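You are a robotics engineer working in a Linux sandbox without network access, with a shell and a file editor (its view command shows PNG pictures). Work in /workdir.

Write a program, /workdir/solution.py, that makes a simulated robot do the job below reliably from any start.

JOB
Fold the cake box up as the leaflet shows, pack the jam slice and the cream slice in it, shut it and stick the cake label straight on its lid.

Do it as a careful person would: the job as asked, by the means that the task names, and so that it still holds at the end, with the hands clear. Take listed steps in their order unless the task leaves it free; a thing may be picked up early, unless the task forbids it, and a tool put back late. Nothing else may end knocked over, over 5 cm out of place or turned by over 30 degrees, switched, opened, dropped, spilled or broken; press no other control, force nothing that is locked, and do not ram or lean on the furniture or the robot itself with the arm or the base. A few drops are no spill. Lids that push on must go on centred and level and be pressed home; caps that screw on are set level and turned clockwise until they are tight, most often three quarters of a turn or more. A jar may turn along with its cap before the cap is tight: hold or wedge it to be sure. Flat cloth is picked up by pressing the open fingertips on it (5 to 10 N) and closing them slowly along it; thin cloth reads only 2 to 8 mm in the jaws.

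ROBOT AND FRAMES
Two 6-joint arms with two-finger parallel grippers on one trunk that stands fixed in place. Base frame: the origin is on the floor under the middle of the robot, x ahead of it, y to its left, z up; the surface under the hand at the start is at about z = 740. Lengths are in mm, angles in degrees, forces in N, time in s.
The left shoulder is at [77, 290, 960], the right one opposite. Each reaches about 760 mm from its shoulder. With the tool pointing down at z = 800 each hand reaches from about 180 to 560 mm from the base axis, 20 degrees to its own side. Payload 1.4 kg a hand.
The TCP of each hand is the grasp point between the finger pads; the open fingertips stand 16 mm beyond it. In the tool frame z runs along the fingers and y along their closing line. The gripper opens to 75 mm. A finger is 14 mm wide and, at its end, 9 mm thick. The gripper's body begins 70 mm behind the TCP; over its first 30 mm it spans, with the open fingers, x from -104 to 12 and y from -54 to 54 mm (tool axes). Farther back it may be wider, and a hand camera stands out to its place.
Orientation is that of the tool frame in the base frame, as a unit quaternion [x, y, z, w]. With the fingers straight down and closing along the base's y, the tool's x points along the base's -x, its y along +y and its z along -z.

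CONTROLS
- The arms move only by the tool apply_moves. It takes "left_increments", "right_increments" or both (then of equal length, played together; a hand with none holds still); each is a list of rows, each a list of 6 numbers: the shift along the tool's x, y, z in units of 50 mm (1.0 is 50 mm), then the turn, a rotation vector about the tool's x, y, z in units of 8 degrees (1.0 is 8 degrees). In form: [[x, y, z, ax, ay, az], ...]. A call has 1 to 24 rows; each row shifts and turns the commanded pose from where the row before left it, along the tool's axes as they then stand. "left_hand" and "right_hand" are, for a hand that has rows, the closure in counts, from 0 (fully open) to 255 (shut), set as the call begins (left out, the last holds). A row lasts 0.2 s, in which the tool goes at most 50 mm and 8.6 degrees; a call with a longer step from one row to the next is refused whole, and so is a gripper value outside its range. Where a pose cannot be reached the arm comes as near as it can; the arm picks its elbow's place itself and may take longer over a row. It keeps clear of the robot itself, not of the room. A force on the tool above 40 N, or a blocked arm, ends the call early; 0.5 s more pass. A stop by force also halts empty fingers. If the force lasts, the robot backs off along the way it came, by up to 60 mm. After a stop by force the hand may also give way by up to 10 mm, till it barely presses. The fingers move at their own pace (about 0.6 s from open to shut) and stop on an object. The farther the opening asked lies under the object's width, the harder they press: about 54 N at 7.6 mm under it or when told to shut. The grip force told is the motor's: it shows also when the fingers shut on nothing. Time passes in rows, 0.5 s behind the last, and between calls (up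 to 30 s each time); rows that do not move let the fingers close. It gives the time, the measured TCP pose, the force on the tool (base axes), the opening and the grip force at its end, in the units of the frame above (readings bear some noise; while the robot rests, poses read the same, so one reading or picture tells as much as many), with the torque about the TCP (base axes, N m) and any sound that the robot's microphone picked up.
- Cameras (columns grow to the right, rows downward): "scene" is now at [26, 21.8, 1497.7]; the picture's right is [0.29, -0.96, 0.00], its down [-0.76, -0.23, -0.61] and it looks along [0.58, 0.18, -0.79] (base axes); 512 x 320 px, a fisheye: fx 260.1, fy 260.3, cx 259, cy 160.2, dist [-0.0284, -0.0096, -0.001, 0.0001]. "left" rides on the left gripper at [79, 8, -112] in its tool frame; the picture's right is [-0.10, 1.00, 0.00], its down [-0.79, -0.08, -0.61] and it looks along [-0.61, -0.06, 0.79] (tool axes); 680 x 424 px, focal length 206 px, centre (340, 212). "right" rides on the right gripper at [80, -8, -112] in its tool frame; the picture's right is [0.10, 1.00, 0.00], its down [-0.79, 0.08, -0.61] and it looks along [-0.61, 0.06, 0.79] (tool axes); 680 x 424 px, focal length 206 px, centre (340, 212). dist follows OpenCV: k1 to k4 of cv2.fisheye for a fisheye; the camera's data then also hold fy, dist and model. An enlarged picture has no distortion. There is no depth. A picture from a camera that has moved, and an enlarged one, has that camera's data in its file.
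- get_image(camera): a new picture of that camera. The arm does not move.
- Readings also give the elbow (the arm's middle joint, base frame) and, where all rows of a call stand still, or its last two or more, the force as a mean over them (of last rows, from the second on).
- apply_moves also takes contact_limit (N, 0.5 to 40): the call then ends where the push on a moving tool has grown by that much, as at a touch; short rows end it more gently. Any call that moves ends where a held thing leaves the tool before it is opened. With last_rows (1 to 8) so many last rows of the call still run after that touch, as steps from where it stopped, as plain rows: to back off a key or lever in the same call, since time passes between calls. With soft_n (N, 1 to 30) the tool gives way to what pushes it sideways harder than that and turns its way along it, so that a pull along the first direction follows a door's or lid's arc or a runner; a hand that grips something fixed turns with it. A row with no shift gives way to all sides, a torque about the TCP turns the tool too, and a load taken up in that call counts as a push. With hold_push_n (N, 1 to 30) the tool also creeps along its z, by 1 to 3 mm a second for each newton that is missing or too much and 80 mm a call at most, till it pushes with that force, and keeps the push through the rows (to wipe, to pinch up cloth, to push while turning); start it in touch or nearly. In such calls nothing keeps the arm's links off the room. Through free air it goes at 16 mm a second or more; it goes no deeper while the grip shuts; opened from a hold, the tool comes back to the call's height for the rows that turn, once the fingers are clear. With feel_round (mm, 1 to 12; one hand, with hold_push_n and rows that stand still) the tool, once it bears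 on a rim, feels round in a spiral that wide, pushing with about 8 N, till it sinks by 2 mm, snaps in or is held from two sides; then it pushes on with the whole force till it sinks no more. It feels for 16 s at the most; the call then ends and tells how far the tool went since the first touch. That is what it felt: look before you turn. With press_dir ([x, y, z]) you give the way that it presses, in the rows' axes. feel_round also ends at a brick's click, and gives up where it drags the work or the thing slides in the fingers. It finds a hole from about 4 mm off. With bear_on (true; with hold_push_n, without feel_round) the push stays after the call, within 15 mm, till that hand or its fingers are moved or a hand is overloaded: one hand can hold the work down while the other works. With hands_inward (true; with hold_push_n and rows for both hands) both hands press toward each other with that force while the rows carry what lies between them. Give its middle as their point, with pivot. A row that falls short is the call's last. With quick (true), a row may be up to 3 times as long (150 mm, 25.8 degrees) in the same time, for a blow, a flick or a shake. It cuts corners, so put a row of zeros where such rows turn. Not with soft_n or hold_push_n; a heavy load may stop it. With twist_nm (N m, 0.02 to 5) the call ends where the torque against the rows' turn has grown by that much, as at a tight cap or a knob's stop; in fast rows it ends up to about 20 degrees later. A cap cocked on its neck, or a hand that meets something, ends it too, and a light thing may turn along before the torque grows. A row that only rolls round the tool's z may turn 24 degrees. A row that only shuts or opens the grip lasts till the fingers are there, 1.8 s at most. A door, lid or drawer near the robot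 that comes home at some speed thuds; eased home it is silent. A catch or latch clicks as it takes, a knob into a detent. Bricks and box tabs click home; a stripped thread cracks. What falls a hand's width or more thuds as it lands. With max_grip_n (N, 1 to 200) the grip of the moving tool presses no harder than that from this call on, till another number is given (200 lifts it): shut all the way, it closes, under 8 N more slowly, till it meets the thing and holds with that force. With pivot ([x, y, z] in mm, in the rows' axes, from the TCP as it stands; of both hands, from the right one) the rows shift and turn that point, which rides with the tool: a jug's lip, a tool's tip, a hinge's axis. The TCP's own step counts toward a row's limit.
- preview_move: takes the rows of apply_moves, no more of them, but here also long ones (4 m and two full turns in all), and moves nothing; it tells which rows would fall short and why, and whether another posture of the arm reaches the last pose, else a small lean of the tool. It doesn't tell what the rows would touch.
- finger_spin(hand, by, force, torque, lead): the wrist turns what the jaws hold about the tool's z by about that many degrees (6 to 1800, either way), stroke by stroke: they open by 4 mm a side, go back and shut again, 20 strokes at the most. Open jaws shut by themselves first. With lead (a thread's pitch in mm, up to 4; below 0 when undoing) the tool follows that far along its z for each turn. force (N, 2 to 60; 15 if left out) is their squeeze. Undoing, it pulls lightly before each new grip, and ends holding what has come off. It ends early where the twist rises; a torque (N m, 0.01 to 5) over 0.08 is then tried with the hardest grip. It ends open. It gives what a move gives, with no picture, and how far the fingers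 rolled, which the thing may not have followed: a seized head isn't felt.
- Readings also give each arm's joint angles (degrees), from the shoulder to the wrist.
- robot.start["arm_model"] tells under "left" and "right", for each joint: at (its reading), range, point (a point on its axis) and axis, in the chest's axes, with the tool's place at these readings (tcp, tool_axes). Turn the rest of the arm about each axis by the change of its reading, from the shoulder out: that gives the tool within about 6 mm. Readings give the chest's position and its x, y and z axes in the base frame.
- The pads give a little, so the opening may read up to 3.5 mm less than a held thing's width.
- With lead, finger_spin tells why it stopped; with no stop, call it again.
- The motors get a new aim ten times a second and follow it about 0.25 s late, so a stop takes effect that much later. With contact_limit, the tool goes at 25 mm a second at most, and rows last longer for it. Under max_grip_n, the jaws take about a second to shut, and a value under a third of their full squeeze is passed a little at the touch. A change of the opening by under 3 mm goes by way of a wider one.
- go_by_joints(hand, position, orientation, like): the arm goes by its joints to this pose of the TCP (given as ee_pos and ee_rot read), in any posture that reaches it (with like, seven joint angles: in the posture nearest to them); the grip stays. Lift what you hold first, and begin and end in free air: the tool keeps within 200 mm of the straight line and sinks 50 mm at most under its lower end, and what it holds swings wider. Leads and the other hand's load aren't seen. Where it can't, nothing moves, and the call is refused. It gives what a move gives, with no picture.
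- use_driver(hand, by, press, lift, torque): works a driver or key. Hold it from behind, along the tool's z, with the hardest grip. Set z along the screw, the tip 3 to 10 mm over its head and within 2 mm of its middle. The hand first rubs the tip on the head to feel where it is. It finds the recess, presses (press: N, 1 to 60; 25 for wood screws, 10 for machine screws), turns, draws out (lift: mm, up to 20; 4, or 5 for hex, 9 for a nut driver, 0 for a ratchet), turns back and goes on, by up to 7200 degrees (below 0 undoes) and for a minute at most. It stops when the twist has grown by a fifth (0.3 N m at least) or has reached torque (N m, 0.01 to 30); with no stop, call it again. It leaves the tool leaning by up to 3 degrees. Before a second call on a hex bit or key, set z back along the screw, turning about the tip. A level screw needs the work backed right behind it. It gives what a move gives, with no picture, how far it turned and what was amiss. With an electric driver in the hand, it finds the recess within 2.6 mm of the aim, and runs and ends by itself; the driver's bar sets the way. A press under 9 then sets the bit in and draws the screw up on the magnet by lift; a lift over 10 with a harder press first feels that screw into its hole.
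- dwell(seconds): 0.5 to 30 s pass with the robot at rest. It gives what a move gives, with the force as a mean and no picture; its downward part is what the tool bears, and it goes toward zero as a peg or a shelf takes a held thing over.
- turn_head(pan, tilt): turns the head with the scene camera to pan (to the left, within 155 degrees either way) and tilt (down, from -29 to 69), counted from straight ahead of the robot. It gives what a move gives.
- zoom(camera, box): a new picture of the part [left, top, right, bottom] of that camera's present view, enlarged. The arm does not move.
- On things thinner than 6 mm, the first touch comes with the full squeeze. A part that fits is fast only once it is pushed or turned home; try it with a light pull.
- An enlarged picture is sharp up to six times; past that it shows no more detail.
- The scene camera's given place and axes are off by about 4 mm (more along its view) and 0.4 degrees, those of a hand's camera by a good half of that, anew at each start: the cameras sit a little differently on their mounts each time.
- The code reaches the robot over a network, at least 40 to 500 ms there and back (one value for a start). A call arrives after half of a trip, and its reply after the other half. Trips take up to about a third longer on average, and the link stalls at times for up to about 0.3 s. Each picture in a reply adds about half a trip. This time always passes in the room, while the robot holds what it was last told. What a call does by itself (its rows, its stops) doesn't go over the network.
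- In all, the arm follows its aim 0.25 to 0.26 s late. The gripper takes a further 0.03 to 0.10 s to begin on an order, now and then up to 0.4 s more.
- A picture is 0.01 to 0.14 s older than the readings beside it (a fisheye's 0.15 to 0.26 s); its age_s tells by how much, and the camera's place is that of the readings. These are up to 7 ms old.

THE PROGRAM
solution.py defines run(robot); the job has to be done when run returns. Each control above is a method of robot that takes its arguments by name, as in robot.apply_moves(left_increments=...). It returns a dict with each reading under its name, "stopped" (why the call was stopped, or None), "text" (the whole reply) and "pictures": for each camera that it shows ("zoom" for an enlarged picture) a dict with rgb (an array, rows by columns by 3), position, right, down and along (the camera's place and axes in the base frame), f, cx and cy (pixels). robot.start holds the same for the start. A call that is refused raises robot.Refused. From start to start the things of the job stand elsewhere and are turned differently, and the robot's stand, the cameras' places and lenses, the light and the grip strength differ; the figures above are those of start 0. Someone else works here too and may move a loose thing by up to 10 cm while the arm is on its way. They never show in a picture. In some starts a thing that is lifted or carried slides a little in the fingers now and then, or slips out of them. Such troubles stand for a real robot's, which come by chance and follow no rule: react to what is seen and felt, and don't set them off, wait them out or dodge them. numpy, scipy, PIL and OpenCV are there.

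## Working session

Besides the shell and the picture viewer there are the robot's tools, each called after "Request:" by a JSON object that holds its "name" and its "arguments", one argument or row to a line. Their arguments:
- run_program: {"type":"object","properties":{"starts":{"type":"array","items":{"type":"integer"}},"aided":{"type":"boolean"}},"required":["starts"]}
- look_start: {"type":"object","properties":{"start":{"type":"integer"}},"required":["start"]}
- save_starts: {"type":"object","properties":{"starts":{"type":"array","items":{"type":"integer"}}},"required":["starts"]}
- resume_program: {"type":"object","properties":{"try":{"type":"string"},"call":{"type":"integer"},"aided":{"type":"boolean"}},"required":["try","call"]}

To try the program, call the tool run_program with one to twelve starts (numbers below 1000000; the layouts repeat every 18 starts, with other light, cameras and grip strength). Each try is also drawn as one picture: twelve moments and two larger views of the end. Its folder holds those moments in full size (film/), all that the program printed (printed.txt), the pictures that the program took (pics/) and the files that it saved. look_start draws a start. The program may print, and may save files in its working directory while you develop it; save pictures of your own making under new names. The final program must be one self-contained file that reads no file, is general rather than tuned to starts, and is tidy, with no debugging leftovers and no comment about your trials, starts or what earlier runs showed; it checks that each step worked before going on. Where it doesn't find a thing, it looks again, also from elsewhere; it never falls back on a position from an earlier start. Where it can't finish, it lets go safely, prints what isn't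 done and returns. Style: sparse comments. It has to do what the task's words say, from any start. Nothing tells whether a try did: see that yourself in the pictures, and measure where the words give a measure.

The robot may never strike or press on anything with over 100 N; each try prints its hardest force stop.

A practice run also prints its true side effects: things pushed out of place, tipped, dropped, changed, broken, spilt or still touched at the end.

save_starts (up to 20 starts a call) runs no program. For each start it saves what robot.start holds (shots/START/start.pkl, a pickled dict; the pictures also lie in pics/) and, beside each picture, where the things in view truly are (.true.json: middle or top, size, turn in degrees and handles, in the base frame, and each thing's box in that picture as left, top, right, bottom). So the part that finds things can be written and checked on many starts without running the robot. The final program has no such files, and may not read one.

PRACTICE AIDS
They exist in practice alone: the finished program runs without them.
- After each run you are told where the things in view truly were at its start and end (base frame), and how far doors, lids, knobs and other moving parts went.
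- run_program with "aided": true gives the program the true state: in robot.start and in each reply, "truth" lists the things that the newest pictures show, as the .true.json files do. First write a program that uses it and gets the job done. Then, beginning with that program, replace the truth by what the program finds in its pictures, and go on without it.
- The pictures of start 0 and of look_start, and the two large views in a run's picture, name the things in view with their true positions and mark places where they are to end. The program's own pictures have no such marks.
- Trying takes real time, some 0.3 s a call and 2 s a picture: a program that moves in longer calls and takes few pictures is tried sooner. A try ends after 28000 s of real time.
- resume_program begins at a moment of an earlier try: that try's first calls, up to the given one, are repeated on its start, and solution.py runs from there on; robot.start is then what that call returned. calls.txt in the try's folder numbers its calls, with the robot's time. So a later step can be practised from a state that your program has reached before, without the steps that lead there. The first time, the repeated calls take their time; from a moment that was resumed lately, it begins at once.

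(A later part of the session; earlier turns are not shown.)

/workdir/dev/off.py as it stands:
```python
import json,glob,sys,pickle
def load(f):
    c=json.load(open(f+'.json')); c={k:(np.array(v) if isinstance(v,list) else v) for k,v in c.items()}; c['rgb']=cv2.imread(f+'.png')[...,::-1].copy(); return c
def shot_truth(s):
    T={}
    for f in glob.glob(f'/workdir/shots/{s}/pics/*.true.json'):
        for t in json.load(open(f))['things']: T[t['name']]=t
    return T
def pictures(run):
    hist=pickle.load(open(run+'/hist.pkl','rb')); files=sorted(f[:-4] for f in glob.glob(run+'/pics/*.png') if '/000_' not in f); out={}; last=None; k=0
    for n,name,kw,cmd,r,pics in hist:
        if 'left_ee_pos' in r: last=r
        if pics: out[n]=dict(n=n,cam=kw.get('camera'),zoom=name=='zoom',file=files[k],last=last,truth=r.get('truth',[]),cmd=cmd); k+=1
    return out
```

```bash
cd /workdir; for s in 3 4 9 13 14; do echo "=== $s"; awk '/== shut_lid/{f=1} /== lay_label/{f=0} f' runs/087_start$s/log.txt | grep -E "^[0-9]+ [0-9]+ " | cut -c1-190 | sed 's/  */ /g; s/\[ /[/g; s/\.0 / /g; s/fw=//;s/bw=//;s/llw=//;s/rlw=//' | sed -n '2p;8,22p'; done; cat dev/tr.py; python3 dev/tr.py 087/7:492:512 l tf bw; python3 dev/tr.py 087/1:476:492 l tf bw
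```

```text
=== 3
467 733 [3. 9.] 90 84 l=-65 tf=45 98 99 | 353 -24 -91 [36 160 128] [4 -4 1]
487 752 [7. 6.] 90 84 l=-5 tf=109 98 98 | 352 -24 -91 [36 36 137] [2 0 -2]
490 754 [14. 6.] 90 85 l=2 tf=111 98 98 | 352 -24 -91 [36 29 134] [2 1 -2]
499 764 [3. 14.] 88 85 l=14 tf=117 98 98 | 353 -24 -91 [38 13 127] [2 -4 0]
503 767 [6. 8.] 88 85 l=29 tf=114 98 98 | 353 -24 -91 [39 -4 116] [-2 5 0]
507 771 [2. 7.] 88 85 l=46 tf=112 98 98 | 357 -25 -91 [39 -15 101] [3 -3 -1]
508 772 [2. 7.] 88 85 l=56 tf=111 98 98 | 358 -25 -90 [39 -22 87] [5 -3 1]
510 774 [1. 4.] 88 85 l=65 tf=105 98 98 | 361 -25 -89 [40 -25 76] [-1 0 -1]
513 776 [-4. -1.] 88 85 l=75 tf=95 98 98 | 363 -25 -88 [40 -28 65] [0 0 -2]
518 780 [7. 6.] 88 85 l=80 tf=94 98 98 | 361 -26 -89 [40 -7 73] [1 1 0]
522 783 [-1. 6.] 88 85 l=82 tf=93 98 98 | 360 -26 -90 [40 -5 70] [3 -3 2]
526 787 [5. 6.] 88 85 l=89 tf=89 98 98 | 357 -26 -92 [40 -9 61] [-1 3 0]
527 788 [6. 6.] 88 85 l=96 tf=83 98 98 | 357 -26 -92 [41 -9 54] [3 -3 -2]
528 789 home 88 85 l=98 tf=81 98 98 | 357 -27 -92 [41 -10 52] [0 2 -4]
529 791 shut 88 85 l=96 tf=83 98 98 | 357 -27 -92 [35 -8 119] [10 -10 -1]
=== 4
413 687 [-2. 3.] 88 86 l=-68 tf=46 95 96 | 377 62 -89 [-40 166 125] [1 0 1]
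431 706 [3. 3.] 89 86 l=-3 tf=106 95 96 | 375 61 -89 [-34 37 138] [-1 0 -3]
435 710 [13. 3.] 89 86 l=1 tf=112 95 96 | 374 60 -89 [-34 29 134] [-4 -6 -5]
444 721 [0. 12.] 87 86 l=11 tf=117 95 96 | 374 61 -89 [-37 12 127] [-4 -10 -2]
447 723 [-2. 5.] 87 86 l=25 tf=115 95 96 | 374 61 -89 [-37 -4 117] [-6 -11 -5]
451 727 [4. 4.] 87 86 l=40 tf=115 95 96 | 378 60 -90 [-37 -13 103] [-2 -2 -2]
454 730 [-4. 3.] 87 86 l=55 tf=104 95 96 | 385 61 -90 [-38 -21 88] [-6 -10 -2]
455 731 [-4. 2.] 87 86 l=64 tf=102 95 96 | 385 61 -90 [-38 -26 76] [-3 -5 0]
457 733 [-5. -2.] 87 86 l=71 tf=96 95 96 | 386 60 -90 [-37 -30 67] [-1 -2 -3]
462 737 [3. 2.] 87 86 l=78 tf=94 95 96 | 385 61 -90 [-36 -7 73] [-2 0 -1]
466 741 [-4. 1.] 87 86 l=80 tf=94 95 96 | 384 61 -90 [-36 -6 69] [-2 -3 0]
470 745 [3. 5.] 87 86 l=87 tf=90 95 96 | 380 61 -88 [-40 -10 62] [2 4 0]
474 748 [9. 8.] 87 86 l=95 tf=84 95 96 | 380 62 -88 [-40 -8 53] [2 5 0]
475 750 home 87 86 l=96 tf=83 95 96 | 380 62 -88 [-40 -8 52] [1 3 -2]
476 752 shut 87 86 l=96 tf=83 95 96? | 380 62 -88 [-37 -9 118] [2 2 3]
=== 9
419 663 [2. 9.] 88 84 l=-65 tf=46 94? 97 | 357 -3 -86 [39 163 126] [0 0 2]
437 681 [8. 4.] 88 84 l=-4 tf=105 94 97 | 357 -3 -86 [36 37 137] [4 -5 -5]
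440 683 [17. 8.] 88 84 l=3 tf=108 94 97 | 357 -3 -86 [37 29 134] [1 1 -1]
449 693 [6. 15.] 86 84 l=14 tf=115 94 97 | 357 -3 -86 [39 14 126] [4 -7 -1]
453 696 [5. 10.] 86 84 l=29 tf=110 94 97 | 357 -3 -86 [41 -3 116] [-1 2 0]
455 698 [7. 8.] 86 84 l=42 tf=111 94 97 | 358 -3 -86 [41 -15 103] [2 -2 -1]
457 700 [4. 8.] 86 84 l=56 tf=106 94 97 | 364 -3 -85 [42 -19 87] [4 -4 0]
458 701 [4. 7.] 86 84 l=65 tf=104 94 97 | 365 -3 -85 [42 -24 75] [7 -5 0]
461 704 [-2. 1.] 86 84 l=73 tf=94 94 97 | 367 -2 -85 [41 -27 65] [3 -3 -2]
466 708 [7. 5.] 86 84 l=78 tf=93 94 97 | 366 -2 -85 [38 -7 73] [2 1 -1]
470 711 [-2. 5.] 86 84 l=80 tf=92 94 97 | 364 -4 -86 [39 -5 69] [3 -4 1]
474 715 [9. 7.] 86 84 l=87 tf=89 94 97 | 360 -4 -88 [41 -9 61] [1 1 0]
477 717 [12. 10.] 86 84 l=96 tf=83 94 97 | 360 -5 -88 [42 -8 52] [1 1 0]
478 719 home 86 84 l=98 tf=80 94? 97 | 360 -5 -88 [42 -8 50] [3 -3 -2]
479 721 shut 86 84 l=98 tf=80 94? 97 | 360 -5 -88 [38 -9 118] [3 -4 1]
=== 13
433 718 [2. 10.] 89 84 l=-67 tf=46 99? 100 | 378 -22 -91 [40 166 121] [-2 3 3]
453 739 [6. 4.] 89 84 l=-3 tf=108 99 100 | 378 -22 -91 [37 37 138] [8 -12 -7]
456 742 [14. 8.] 89 84 l=3 tf=113 99 100 | 378 -22 -91 [38 30 134] [2 -2 -2]
463 751 [10. 7.] 87 84 l=15 tf=115 99 100 | 378 -22 -91 [38 15 127] [5 -9 -5]
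465 752 [5. 7.] 87 84 l=35 tf=115 99 100 | 378 -22 -91 3 [37 0 115] [7 -9 -4]
466 754 [5. 8.] 87 84 l=44 tf=115 99 100 | 382 -23 -90 [38 -12 102] [7 -7 -2]
468 756 [2. 7.] 87 84 l=56 tf=114 99 100 | 383 -23 -90 [39 -20 87] [7 -6 0]
470 758 [1. 5.] 87 84 l=65 tf=112 99 100 | 383 -23 -90 [39 -24 75] [4 -3 0]
474 761 [-5. -2.] 87 84 l=75 tf=93 99 100 | 390 -21 -88 [38 -26 66] [4 -4 -2]
479 765 [9. 8.] 87 84 l=83 tf=91 99 100 | 387 -22 -90 [41 -4 72] [1 1 1]
480 767 [8. 8.] 87 84 l=83 tf=91 99 100 | 387 -22 -90 [40 -4 72] [2 -1 0]
484 771 [-0. 8.] 87 84 l=91 tf=86 99 100 | 387 -23 -90 [40 -5 60] [3 -4 1]
485 772 [-0. 7.] 87 84 l=96 tf=83 99 100 | 386 -23 -90 [40 -7 55] [0 -1 -1]
486 773 home 87 85 l=98 tf=81 99 100 | 385 -23 -91 [41 -9 52] [2 -3 -3]
487 776 shut 87 85 l=98 tf=81 99 100 | 385 -23 -91 [40 -8 116] [1 -1 3]
=== 14
429 749 [0. 8.] 88 85 l=-67 tf=45 96 100 | 376 59 -89 [-36 166 122] [2 2 3]
449 771 [6. 5.] 88 85 l=-3 tf=110 96 100 | 376 60 -89 [-32 37 135] [-2 -3 -3]
453 775 [15. 7.] 88 85 l=1 tf=110 96 100 | 376 60 -89 [-33 30 134] [5 13 2]
462 787 [5. 8.] 86 85 l=14 tf=115 96 100 | 376 60 -89 [-33 14 126] [-3 -5 -2]
464 789 [2. 7.] 86 85 l=28 tf=114 96 100 | 376 60 -89 [-35 -1 117] [-2 -3 -2]
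465 790 [2. 6.] 86 85 l=42 tf=113 96 100 | 376 60 -89 [-36 -14 103] [1 0 0]
467 792 [4. 5.] 86 85 l=54 tf=112 96 100 | 378 61 -89 [-37 -22 88] [-2 -2 -1]
468 794 [3. 5.] 86 85 l=64 tf=109 96 100 | 382 62 -90 [-37 -24 75] [0 1 1]
472 797 [-6. -3.] 86 85 l=73 tf=94 96 100 | 386 61 -92 [-36 -27 66] [1 -1 -2]
477 802 [10. 9.] 86 85 l=82 tf=92 96 100 | 383 62 -90 [-40 -5 73] [1 3 1]
480 805 [7. 6.] 86 85 l=82 tf=92 96 100 | 383 62 -90 [-38 -5 72] [0 1 0]
483 808 [3. 5.] 86 85 l=88 tf=89 96 100 | 383 62 -90 [-38 -6 61] [0 -1 -1]
484 809 [3. 4.] 86 85 l=94 tf=84 96 100 | 383 62 -90 [-37 -7 54] [0 0 -2]
485 811 home 86 85 l=98 tf=81 96 100 | 382 63 -90 [-37 -10 50] [0 2 -3]
486 813 shut 86 85 l=98 tf=81 96 100? | 382 63 -90 [-36 -9 119] [2 4 3]
import sys,pickle,numpy as np
run,lo,hi=sys.argv[1].split(':'); H=pickle.load(open('/workdir/runs/'+run.replace('/','_start')+'/hist.pkl','rb')); names=sys.argv[2:]
for n,name,kw,cmd,r,pics in H:
    if int(lo)<=n<=int(hi):
        T={''.join(w[0] for w in t['name'].replace('cake box ','').split()):t for t in r.get('truth',[])}; c=T.get('cb',{})
        print(n,name[:5],''.join(k[0] for k in kw if 'incr' in k),c.get('centre'),c.get('yaw'),c.get('tilt'),*[f"{k}={T[k]['now']:.0f}" for k in names if k in T],r.get('left_finger_gap'),r.get('right_finger_gap'))
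492 apply r [356.0, -20.0, 741.0] -92.0 0 l=89 tf=88 bw=84 24.6 62.2
493 apply r [356.0, -20.0, 741.0] -92.0 0 l=97 tf=82 bw=84 24.6 62.2
494 apply r [356.0, -21.0, 741.0] -92.0 0 l=98 tf=81 bw=85 24.6 62.2
495 apply r [356.0, -21.0, 741.0] -92.0 0 l=78 tf=93 bw=85 24.6 62.2
496 apply r [356.0, -21.0, 741.0] -92.0 0 24.6 62.2
497 zoom  [356.0, -21.0, 741.0] -92.0 0 None None
498 apply l [359.0, -31.0, 741.0] -90.0 0 l=89 tf=88 bw=85 29.6 62.2
499 apply l [359.0, -31.0, 741.0] -90.0 0 l=89 tf=88 bw=85 29.6 62.2
500 zoom  [359.0, -31.0, 741.0] -90.0 0 l=89 tf=88 bw=85 None None
501 apply l [360.0, -31.0, 741.0] -90.0 0 l=89 tf=88 bw=85 29.6 62.2
502 apply l [363.0, -33.0, 741.0] -92.0 0 l=88 tf=89 bw=85 51.7 62.2
503 apply l [363.0, -33.0, 741.0] -92.0 0 l=84 tf=91 bw=85 51.7 62.2
504 apply l [363.0, -33.0, 741.0] -92.0 0 l=84 tf=91 51.7 62.2
505 zoom  [363.0, -33.0, 741.0] -92.0 0 l=84 tf=91 None None
506 apply l [365.0, -42.0, 741.0] -91.0 0 l=90 tf=87 bw=85 29.8 62.2
507 apply l [365.0, -42.0, 741.0] -91.0 0 l=90 tf=87 bw=85 29.8 62.2
508 zoom  [365.0, -42.0, 741.0] -91.0 0 l=90 tf=87 bw=85 None None
509 apply l [365.0, -42.0, 741.0] -91.0 0 l=90 tf=87 bw=85 29.8 62.2
510 apply l [366.0, -43.0, 741.0] -92.0 0 l=89 tf=88 bw=85 51.6 62.2
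511 apply l [366.0, -43.0, 741.0] -92.0 0 l=84 tf=91 bw=85 51.6 62.2
512 apply l [366.0, -43.0, 741.0] -92.0 0 l=84 tf=91 51.6 62.2
476 apply r [382.0, -26.0, 741.0] -93.0 0 l=95 tf=83 bw=85 24.6 62.4
477 apply r [382.0, -26.0, 741.0] -93.0 0 l=98 tf=81 bw=85 24.6 61.9
478 apply r [382.0, -26.0, 741.0] -93.0 0 l=77 tf=93 bw=85 24.6 62.2
479 apply r [382.0, -26.0, 741.0] -93.0 0 tf=93 24.6 62.2
480 zoom  [382.0, -26.0, 741.0] -93.0 0 None None
481 apply l [386.0, -38.0, 741.0] -93.0 0 l=88 tf=89 bw=85 29.8 62.2
482 apply l [386.0, -39.0, 741.0] -93.0 0 l=90 tf=87 bw=85 29.8 62.2
483 zoom  [386.0, -39.0, 741.0] -93.0 0 l=90 tf=87 bw=85 None None
484 apply l [386.0, -39.0, 741.0] -93.0 0 l=90 tf=87 bw=85 29.8 62.2
485 apply l [386.0, -39.0, 741.0] -93.0 0 l=88 tf=88 bw=85 51.4 62.2
486 apply l [386.0, -39.0, 741.0] -93.0 0 l=85 tf=90 bw=85 51.4 62.2
487 apply l [386.0, -39.0, 741.0] -93.0 0 l=85 tf=90 51.4 62.2
488 zoom  [386.0, -39.0, 741.0] -93.0 0 l=85 tf=90 None None
489 apply l [387.0, -45.0, 741.0] -92.0 0 l=90 tf=87 bw=85 29.7 62.2
490 apply l [388.0, -46.0, 741.0] -92.0 0 l=91 tf=86 bw=85 29.7 62.2
491 zoom  [388.0, -46.0, 741.0] -92.0 0 l=91 tf=86 bw=85 None None
492 apply l [402.0, -73.0, 741.0] -92.0 0 l=98 tf=81 bw=85 29.8 62.2
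```

```bash
cd /workdir; for s in 1 2 3 4 9 13 14; do echo "=== $s"; awk '/== lay_label/{f=1} f' runs/087_start$s/log.txt | grep -v LOOK | cut -c1-130 | sed 's/  */ /g; s/\[ /[/g; s/\.0 / /g' | tr '\n' ';'; echo; done; cat dev/lt.py
```

```text
=== 1
== lay_label;557 FOUND cake label 0.82 [496.1 -486.8 815. ] -67 [-3.3 -0.5] 0.2; close cake label 0.8 [1.9 0.9 0. ] 0.7; sunk 6 44.3; sunk 9.3 44.3; left behind 0.73;572 UPSET lay_label the label has stayed on the feeder;== lay_label;579 FOUND cake label 0.82 [496. -486.7 815. ] -69 [-3.4 -0.3] -1.2; close cake label 0.79 [2.8 0.7 0. ] 1.8; sunk 6.9 44.2; left behind 0.39;596 STRAY 0; label 0.19 [-14.6 -41.5 54. ] -1.0; label 0.2 [-14.6 -40.5 54. ] -0.7; label 0.19 [-14.1 -40. 54. ] -0.8;610 UPSET lay_label the label is not on the lid;== lay_label;617 FOUND cake label 0.82 [495.9 -486.6 815. ] -69 [-3.4 -0.2] -1.1; close cake label 0.81 [1.7 0.9 0. ] 1.7; sunk 6.2 43.9; sunk 10.8 43.9; left behind 0.25;636 STRAY 0; label 0.69 [26.9 -5.5 54. ] 0.7;== press_label; label 0.74 [33.3 -6.3 54. ] -0.1; label 0.74 [34.8 -6.3 54. ] 0.1;
=== 2
== lay_label;484 FOUND cake label 0.84 [436.2 -384.6 815. ] -119 [-0.3 1.5] 0.6; close cake label 0.82 [2.3 -0.1 0. ] 0.3; sunk 7.1 44.0; left behind 0.43;501 STRAY 134; label 0.2 [66.8 -61.1 54. ] -12.2; label 0.21 [65.9 -60.8 54. ] -12.5; label 0.21 [67.4 -60.9 54. ] -10.8;515 UPSET lay_label the label is not on the lid;== lay_label;522 FOUND cake label 0.34 [455.6 -368.9 815. ] 151;524 FOUND cake label 0.38 [347.1 -307.3 815. ] -141;528 FOUND cake label 0.28 [573. -267.2 815. ] 81;532 FOUND cake label 0.15 [412.4 -287. 815. ] -151;532 UPSET lay_label the cake label is not to be seen;== lay_label;536 FOUND cake label 0.33 [455.7 -368.8 815. ] -29;538 FOUND cake label 0.38 [347.1 -307.2 815.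 ] -141;542 FOUND cake label 0.28 [573. -267.2 815. ] 80;546 FOUND cake label 0.15 [415.5 -285.6 815. ] -163;546 UPSET lay_label the cake label is not to be seen;Not done: sticking the label on (the cake label is not to be seen);
=== 3
== lay_label;534 FOUND cake label 0.84 [469.2 -371.1 815. ] -108 [-0.4 -0.4] -0.1; close cake label 0.78 [0.5 -0.1 0. ] 0.1; sunk 7.3 44.0; left behind 0.42;550 STRAY 0; label 0.2 [56.8 -79. 54. ] -12.8; label 0.24 [47.8 -75.5 54. ] -38.0; label 0.23 [54.7 -78.2 54. ] -19.1;564 UPSET lay_label the label is not on the lid;== lay_label;571 FOUND cake label 0.38 [376.1 -317.5 815. ] -107 [-41.5 35.1] 0.7;573 FOUND cake label 0.37 [376. -317.4 815. ] -108 [-41.6 35.2] 0.5;577 FOUND cake label 0.29 [647. -267.6 815. ] 82 [229.4 85. ] 10.1;581 FOUND cake label 0.23 [380.1 -310. 815. ] 8 [-37.5 42.6] -64.0;581 UPSET lay_label the cake label is not to be seen;== lay_label;585 FOUND cake label 0.37 [376.2 -317.4 815. ] -107 [-41.4 35.2] 0.6;587 FOUND cake label 0.37 [376. -317.3 815. ] -108 [-41.6 35.3] 0.3;591 FOUND cake label 0.28 [637.8 -255.2 815. ] 7 [220.2 97.4] -65.1;595 FOUND cake label 0.24 [378.4 -321.2 815. ] -80 [-39.2 31.4] 27.9;595 UPSET lay_label the cake label is not to be seen;Not done: sticking the label on (the cake label is not to be seen);
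=== 4
== lay_label;481 FOUND cake label 0.81 [501.8 -325.1 815. ] -66 [2.1 0.3] 0.6; close cake label 0.8 [3.7 1.6 0. ] 0.4; sunk 7.4 43.5; left behind 0.34;498 STRAY 0; label 0.64 [21.8 -6.7 54. ] -1.3;== press_label; label 0.72 [27.5 -5.8 54. ] -0.4; label 0.71 [29.1 -5.9 54. ] -0.1;
=== 9
== lay_label;484 FOUND cake label 0.84 [410. -346.6 815. ] -123 [-0.3 -0.1] -0.3; close cake label 0.77 [1.7 0.5 0. ] -0.4; [495] ['stopped in row 4 (right hand): the held thing left the tool; the commanded pose is now the measured one']; sunk 9.1 43.5; left behind 0.19;502 STRAY 0; label 0.65 [24.1 1.4 54. ] -0.2;== press_label; label 0.74 [23.6 2.6 54. ] -0.1; label 0.74 [23.4 2.2 54. ] -0.1;
=== 13
== lay_label;492 FOUND cake label 0.83 [415.4 -450.5 815. ] -67 [0.1 -0.2] 0.7; close cake label 0.81 [0.9 1.3 0. ] 0.1; sunk 6 43.8; sunk 9 43.8; left behind 0.73;507 UPSET lay_label the label has stayed on the feeder;== lay_label;514 FOUND cake label 0.83 [415.7 -454.8 815. ] -67 [0.4 0.5] -0.5; close cake label 0.78 [1.2 1.7 0. ] 1.3; sunk 6.3 43.6; sunk 8.7 43.6; left behind 0.24;532 STRAY 0; label 0.67 [25. -5.5 54. ] -1.0;== press_label; label 0.72 [28.7 -4.9 54. ] -1.3; label 0.72 [28.9 -4.9 54. ] -1.3;
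=== 14
== lay_label;491 FOUND cake label 0.84 [554.8 -288.8 815. ] -89 [-0.4 -0.3] -0.1; close cake label 0.77 [2. 2.3 0. ] 0.0; sunk 7.8 44.3; left behind 0.3;509 STRAY 0; label 0.66 [25.6 -6.7 54. ] -0.6;== press_label; label 0.72 [32.6 -5. 54. ] 1.2; label 0.71 [31.8 -5.2 54. ] -1.0;
import sys,pickle
exec(open('/workdir/dev/f0.py').read()); np.set_printoptions(precision=1,suppress=True)
for a in sys.argv[1:]:
    a,lo,hi=a.split(':'); run='/workdir/runs/'+a.replace('/','_start'); H=pickle.load(open(run+'/hist.pkl','rb')); marks,err,mem=pickle.load(open(run+'/marks.pkl','rb'))
    print(a); O0,Q,Ot=mem['d'] or(0,np.eye(3),0)
    for n,name,kw,cmd,r,pics in H:
        if int(lo)<=n<=int(hi) and 'right_ee_pos' in r:
            p,R=V(*r['right_ee_pos']),Rotation.from_quat(r['right_ee_rot']).as_matrix(); q=ik('right',p,R)[0]; q=q-PLAY*np.tanh((ik('right',*cmd['right'])[0]-q)/.3); p,R=true_pose('right',q,err['right']); p=p+R[:,2]*16
            t=[t for t in r.get('truth',[]) if t['name']=='cake label']
            print(n,round(r['clock'],1),len(kw.get('right_increments',())),kw.get('right_hand'),round(p[2]-815,1),'gap',r['right_finger_gap'],'F',r['right_gripper_force'],*(((O0+Q@(V(*t[0]['centre'])-Ot)-p)@R,t[0].get('tilt')) if t else()),(r['stopped'] or '')[:20])
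```

```bash
cd /workdir; python3 dev/lt.py 087/2:488:503 087/3:538:552 087/1:562:571 087/1:583:596 087/4:485:498 087/13:497:506 087/14:495:508; ls runs/087_start2/pics | tail -22 | tr '\n' ' '; cat dev/mp.py
```

```text
087/2
489 779.0 2 None 8.3 gap 61.6 F 0.0 [-24.2  -0.1   8.4] 0 
490 779.9 1 None 4.5 gap 61.6 F 0.1 [-25.2  -0.4   4.4] 0 
491 780.8 1 None 4.3 gap 61.6 F 0.1 [-25.3  -1.6   4.3] 0 
492 781.8 2 None -0.1 gap 61.6 F 0.2 [-24.1  -3.    0. ] 0 
493 782.7 1 None -4.0 gap 61.6 F 0.0 [-24.8  -3.   -3.9] 0 
494 783.8 1 85 -5.1 gap 49.9 F 0.6 [-25.2  -1.9  -5. ] 0 
495 785.2 4 105 -7.1 gap 44.0 F 0.6 [-24.9  -0.7 -11. ] 11 
496 786.3 2 124 -8.0 gap 39.1 F 0.1 [-26.5  -0.7 -14. ] 17 
497 788.0 5 None 37.8 gap 39.1 F 0.0 [-20.8  -1.6   9.7] 46 
500 792.1 12 None 6.2 gap 39.1 F 0.0 
502 793.3 1 None 3.6 gap 39.1 F 0.0 
503 794.1 1 None 2.4 gap 39.1 F 0.1 
087/3
539 803.3 2 None 8.5 gap 61.9 F 0.1 [-25.3   1.9   8.5] 0 
540 804.1 1 None 5.1 gap 61.9 F 0.0 [-25.7   0.2   5.2] 0 
541 805.1 2 None -1.2 gap 61.9 F 0.0 [-25.    0.1  -1.2] 0 
542 805.9 1 None -3.9 gap 61.9 F 0.1 [-24.8   1.8  -3.9] 0 
543 806.8 1 85 -4.0 gap 49.8 F 0.0 [-25.4   0.1  -4. ] 0 
544 808.2 4 105 -7.3 gap 44.0 F 0.3 [-25.   -1.3  -9.1] 12 
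545 809.4 2 124 -7.4 gap 38.7 F 0.0 [-27.4  -0.4 -11.3] 15 
546 810.9 5 None 36.2 gap 38.7 F 0.1 [-22.6   0.1  13. ] 42 
549 814.7 12 None 5.7 gap 38.7 F 0.0 [ -96.  -301.4   81.5] 180 
551 815.6 1 None 4.7 gap 38.7 F 0.1 [ -97.6 -300.4   82. ] 180 
552 816.4 1 None 3.4 gap 38.7 F 0.0 [ -94.2 -303.    79.4] 180 
087/1
562 819.5 2 None 10.3 gap 62.3 F 0.1 [-29.9  -0.2  10. ] 0 
563 820.3 1 None 3.7 gap 62.3 F 0.1 [-28.5  -1.2   3.5] 0 
564 821.0 1 None 1.8 gap 62.3 F 0.1 [-27.3  -0.4   1.6] 0 
565 822.0 2 None -2.7 gap 62.3 F 0.0 [-27.2  -0.5  -2.8] 0 
566 822.8 1 None -4.8 gap 62.3 F 0.1 [-28.8  -0.5  -4.9] 0 
567 823.8 1 85 -4.7 gap 50.2 F 0.0 [-28.   -0.9  -4.9] 0 
568 825.1 4 105 -6.0 gap 44.3 F 0.1 [-27.6   0.1  -9. ] 14 
569 826.5 4 105 -9.3 gap 44.3 F 0.2 [-28.6   0.2 -10.3] 7 
570 827.7 2 124 -9.5 gap 38.6 F 0.6 [-28.6   3.7  -5.3] 0 
571 829.2 5 None 37.1 gap 38.6 F 0.0 [-32.4   0.2  38.5] 2 
087/1
584 842.4 2 None 7.7 gap 62.3 F 0.1 [-31.8   0.    7.3] 2 
585 843.2 1 None 5.3 gap 62.3 F 0.0 [-26.6   1.7   5.3] 2 
586 844.1 1 None 3.2 gap 62.3 F 0.1 [-26.6  -0.8   3.2] 2 
587 845.2 2 None -0.9 gap 62.3 F 0.2 [-28.1   1.   -0.9] 2 
588 846.0 1 None -3.3 gap 62.3 F 0.1 [-26.6  -0.4  -3.3] 2 
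589 847.0 1 85 -4.1 gap 50.1 F 0.0 [-26.6  -1.   -4.1] 2 
590 848.3 4 105 -6.9 gap 44.2 F 0.1 [-28.8   2.   -2.9] 2 
591 849.7 2 124 -6.8 gap 38.3 F 0.3 [-27.3   3.5  -2.9] 3 
592 851.3 5 None 35.2 gap 38.3 F 0.1 [-36.    1.6  15.6] 44 
595 855.6 15 None 5.5 gap 38.3 F 0.0 [-137.6 -412.3    5.6] 2 
087/4
486 765.1 2 None 7.4 gap 61.6 F 0.0 [-23.1   3.4   7.3] 0 
487 765.9 1 None 3.9 gap 61.6 F 0.0 [-21.8  -2.3   3.6] 0 
488 766.7 1 None 3.7 gap 61.6 F 0.0 [-19.8  -0.7   3.7] 0 
489 767.8 2 None 0.7 gap 61.6 F 0.1 [-17.3   1.8   0.8] 0 
490 768.8 2 None -4.4 gap 61.6 F 0.1 [-17.8   1.2  -4.3] 0 
491 769.9 1 85 -4.7 gap 49.5 F 0.0 [-17.7   1.7  -4.6] 0 
492 771.3 4 105 -7.4 gap 43.5 F 0.1 [-18.1   2.4 -11.2] 11 
493 772.7 2 124 -9.9 gap 38.2 F 0.7 [-20.    2.1 -18.7] 8 
494 774.4 5 None 35.4 gap 38.2 F 0.5 [-20.6   1.2 -18.8] 9 
497 778.9 14 None 4.4 gap 38.2 F 0.2 [-24.5   1.6 -20.8] 9 
087/13
497 788.6 2 None 9.7 gap 61.7 F 0.1 [-26.6   0.9   9.5] 0 
498 789.4 1 None 5.6 gap 61.7 F 0.1 [-23.9  -0.5   5.5] 0 
499 790.2 1 None 4.4 gap 61.7 F 0.1 [-24.4  -1.    4.3] 0 
500 791.3 2 None -1.8 gap 61.7 F 0.0 [-26.   -0.9  -1.9] 0 
501 792.1 1 None -4.2 gap 61.7 F 0.2 [-26.9  -1.8  -4.3] 0 
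502 793.2 1 85 -4.3 gap 49.7 F 0.0 [-26.5  -2.1  -4.4] 0 
503 794.7 4 105 -6.0 gap 43.8 F 1.0 [-25.2  -1.8  -9. ] 11 
504 796.1 4 105 -9.0 gap 43.8 F 0.8 [-25.7  -1.5  -9. ] 0 
505 797.9 2 124 -8.5 gap 38.6 F 0.0 [-25.9  -3.6  -6.5] 18 
506 799.5 5 None 38.4 gap 38.6 F 0.1 [-24.6  -6.5  38.2] 1 
087/14
496 827.9 2 None 8.4 gap 61.8 F 0.1 [-24.6   0.9   8.5] 0 
497 828.9 1 None -2.1 gap 61.8 F 0.0 [-30.5  -2.8  -3.1] 0 
498 829.8 1 None 7.3 gap 61.8 F 0.0 [-20.   -4.6   7.7] 0 
499 830.9 2 None 1.9 gap 61.8 F 0.0 [-20.2  -2.3   2.3] 0 
500 832.0 2 None -0.5 gap 61.8 F 0.0 [-19.2  -4.    0.1] 0 
501 833.0 1 None -5.2 gap 61.8 F 0.1 [-20.2  -3.3  -4.7] 0 
502 834.1 1 85 -6.0 gap 49.4 F 0.5 [-20.6  -2.   -5.6] 0 
503 835.6 4 105 -7.8 gap 44.3 F 0.1 [-21.4  -0.2 -14.4] 11 
504 837.1 2 124 -9.5 gap 38.4 F 0.2 [-24.6  -0.3 -22. ] 8 
505 839.0 5 None 35.1 gap 38.4 F 0.3 [-20.1  -0.3 -17.9] 7 
508 843.5 13 None 7.1 gap 38.4 F 0.4 [-25.    0.7 -25.8] 8 
578_zoom.json 578_zoom.png 580_right.json 580_right.png 582_zoom.json 582_zoom.png 585_zoom.json 585_zoom.png 586_zoom.json 586_zoom.png 587_scene.json 587_scene.png 588_zoom.json 588_zoom.png 590_right.json 590_right.png 592_zoom.json 592_zoom.png 594_right.json 594_right.png 596_zoom.json 596_zoom.png # montage of program pictures by call number: python3 dev/mp.py cols width RUN/START:n,n,n ...
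import sys,pickle,cv2,numpy as np
exec(open('/workdir/dev/off.py').read())
cols,w=map(int,sys.argv[1:3]); T=[]
for a in sys.argv[3:]:
    r,ns=a.split(':'); P=pictures('/workdir/runs/'+r.replace('/','_start'))
    for n in map(int,ns.split(',')):
        n=max(k for k in P if k<=n); im=cv2.imread(P[n]['file']+'.png'); im=cv2.resize(im,(w,w*im.shape[0]//im.shape[1]),interpolation=cv2.INTER_AREA); cv2.putText(im,f'{r} {n}',(4,16),0,.5,(0,255,255),1); T.append(im)
H=max(t.shape[0] for t in T); T=[np.pad(t,((0,H-t.shape[0]),(0,0),(0,0))) for t in T]
while len(T)%cols: T.append(T[0]*0)
cv2.imwrite('/workdir/pics/m.png',np.vstack([np.hstack(T[i:i+cols]) for i in range(0,len(T),cols)]))
```

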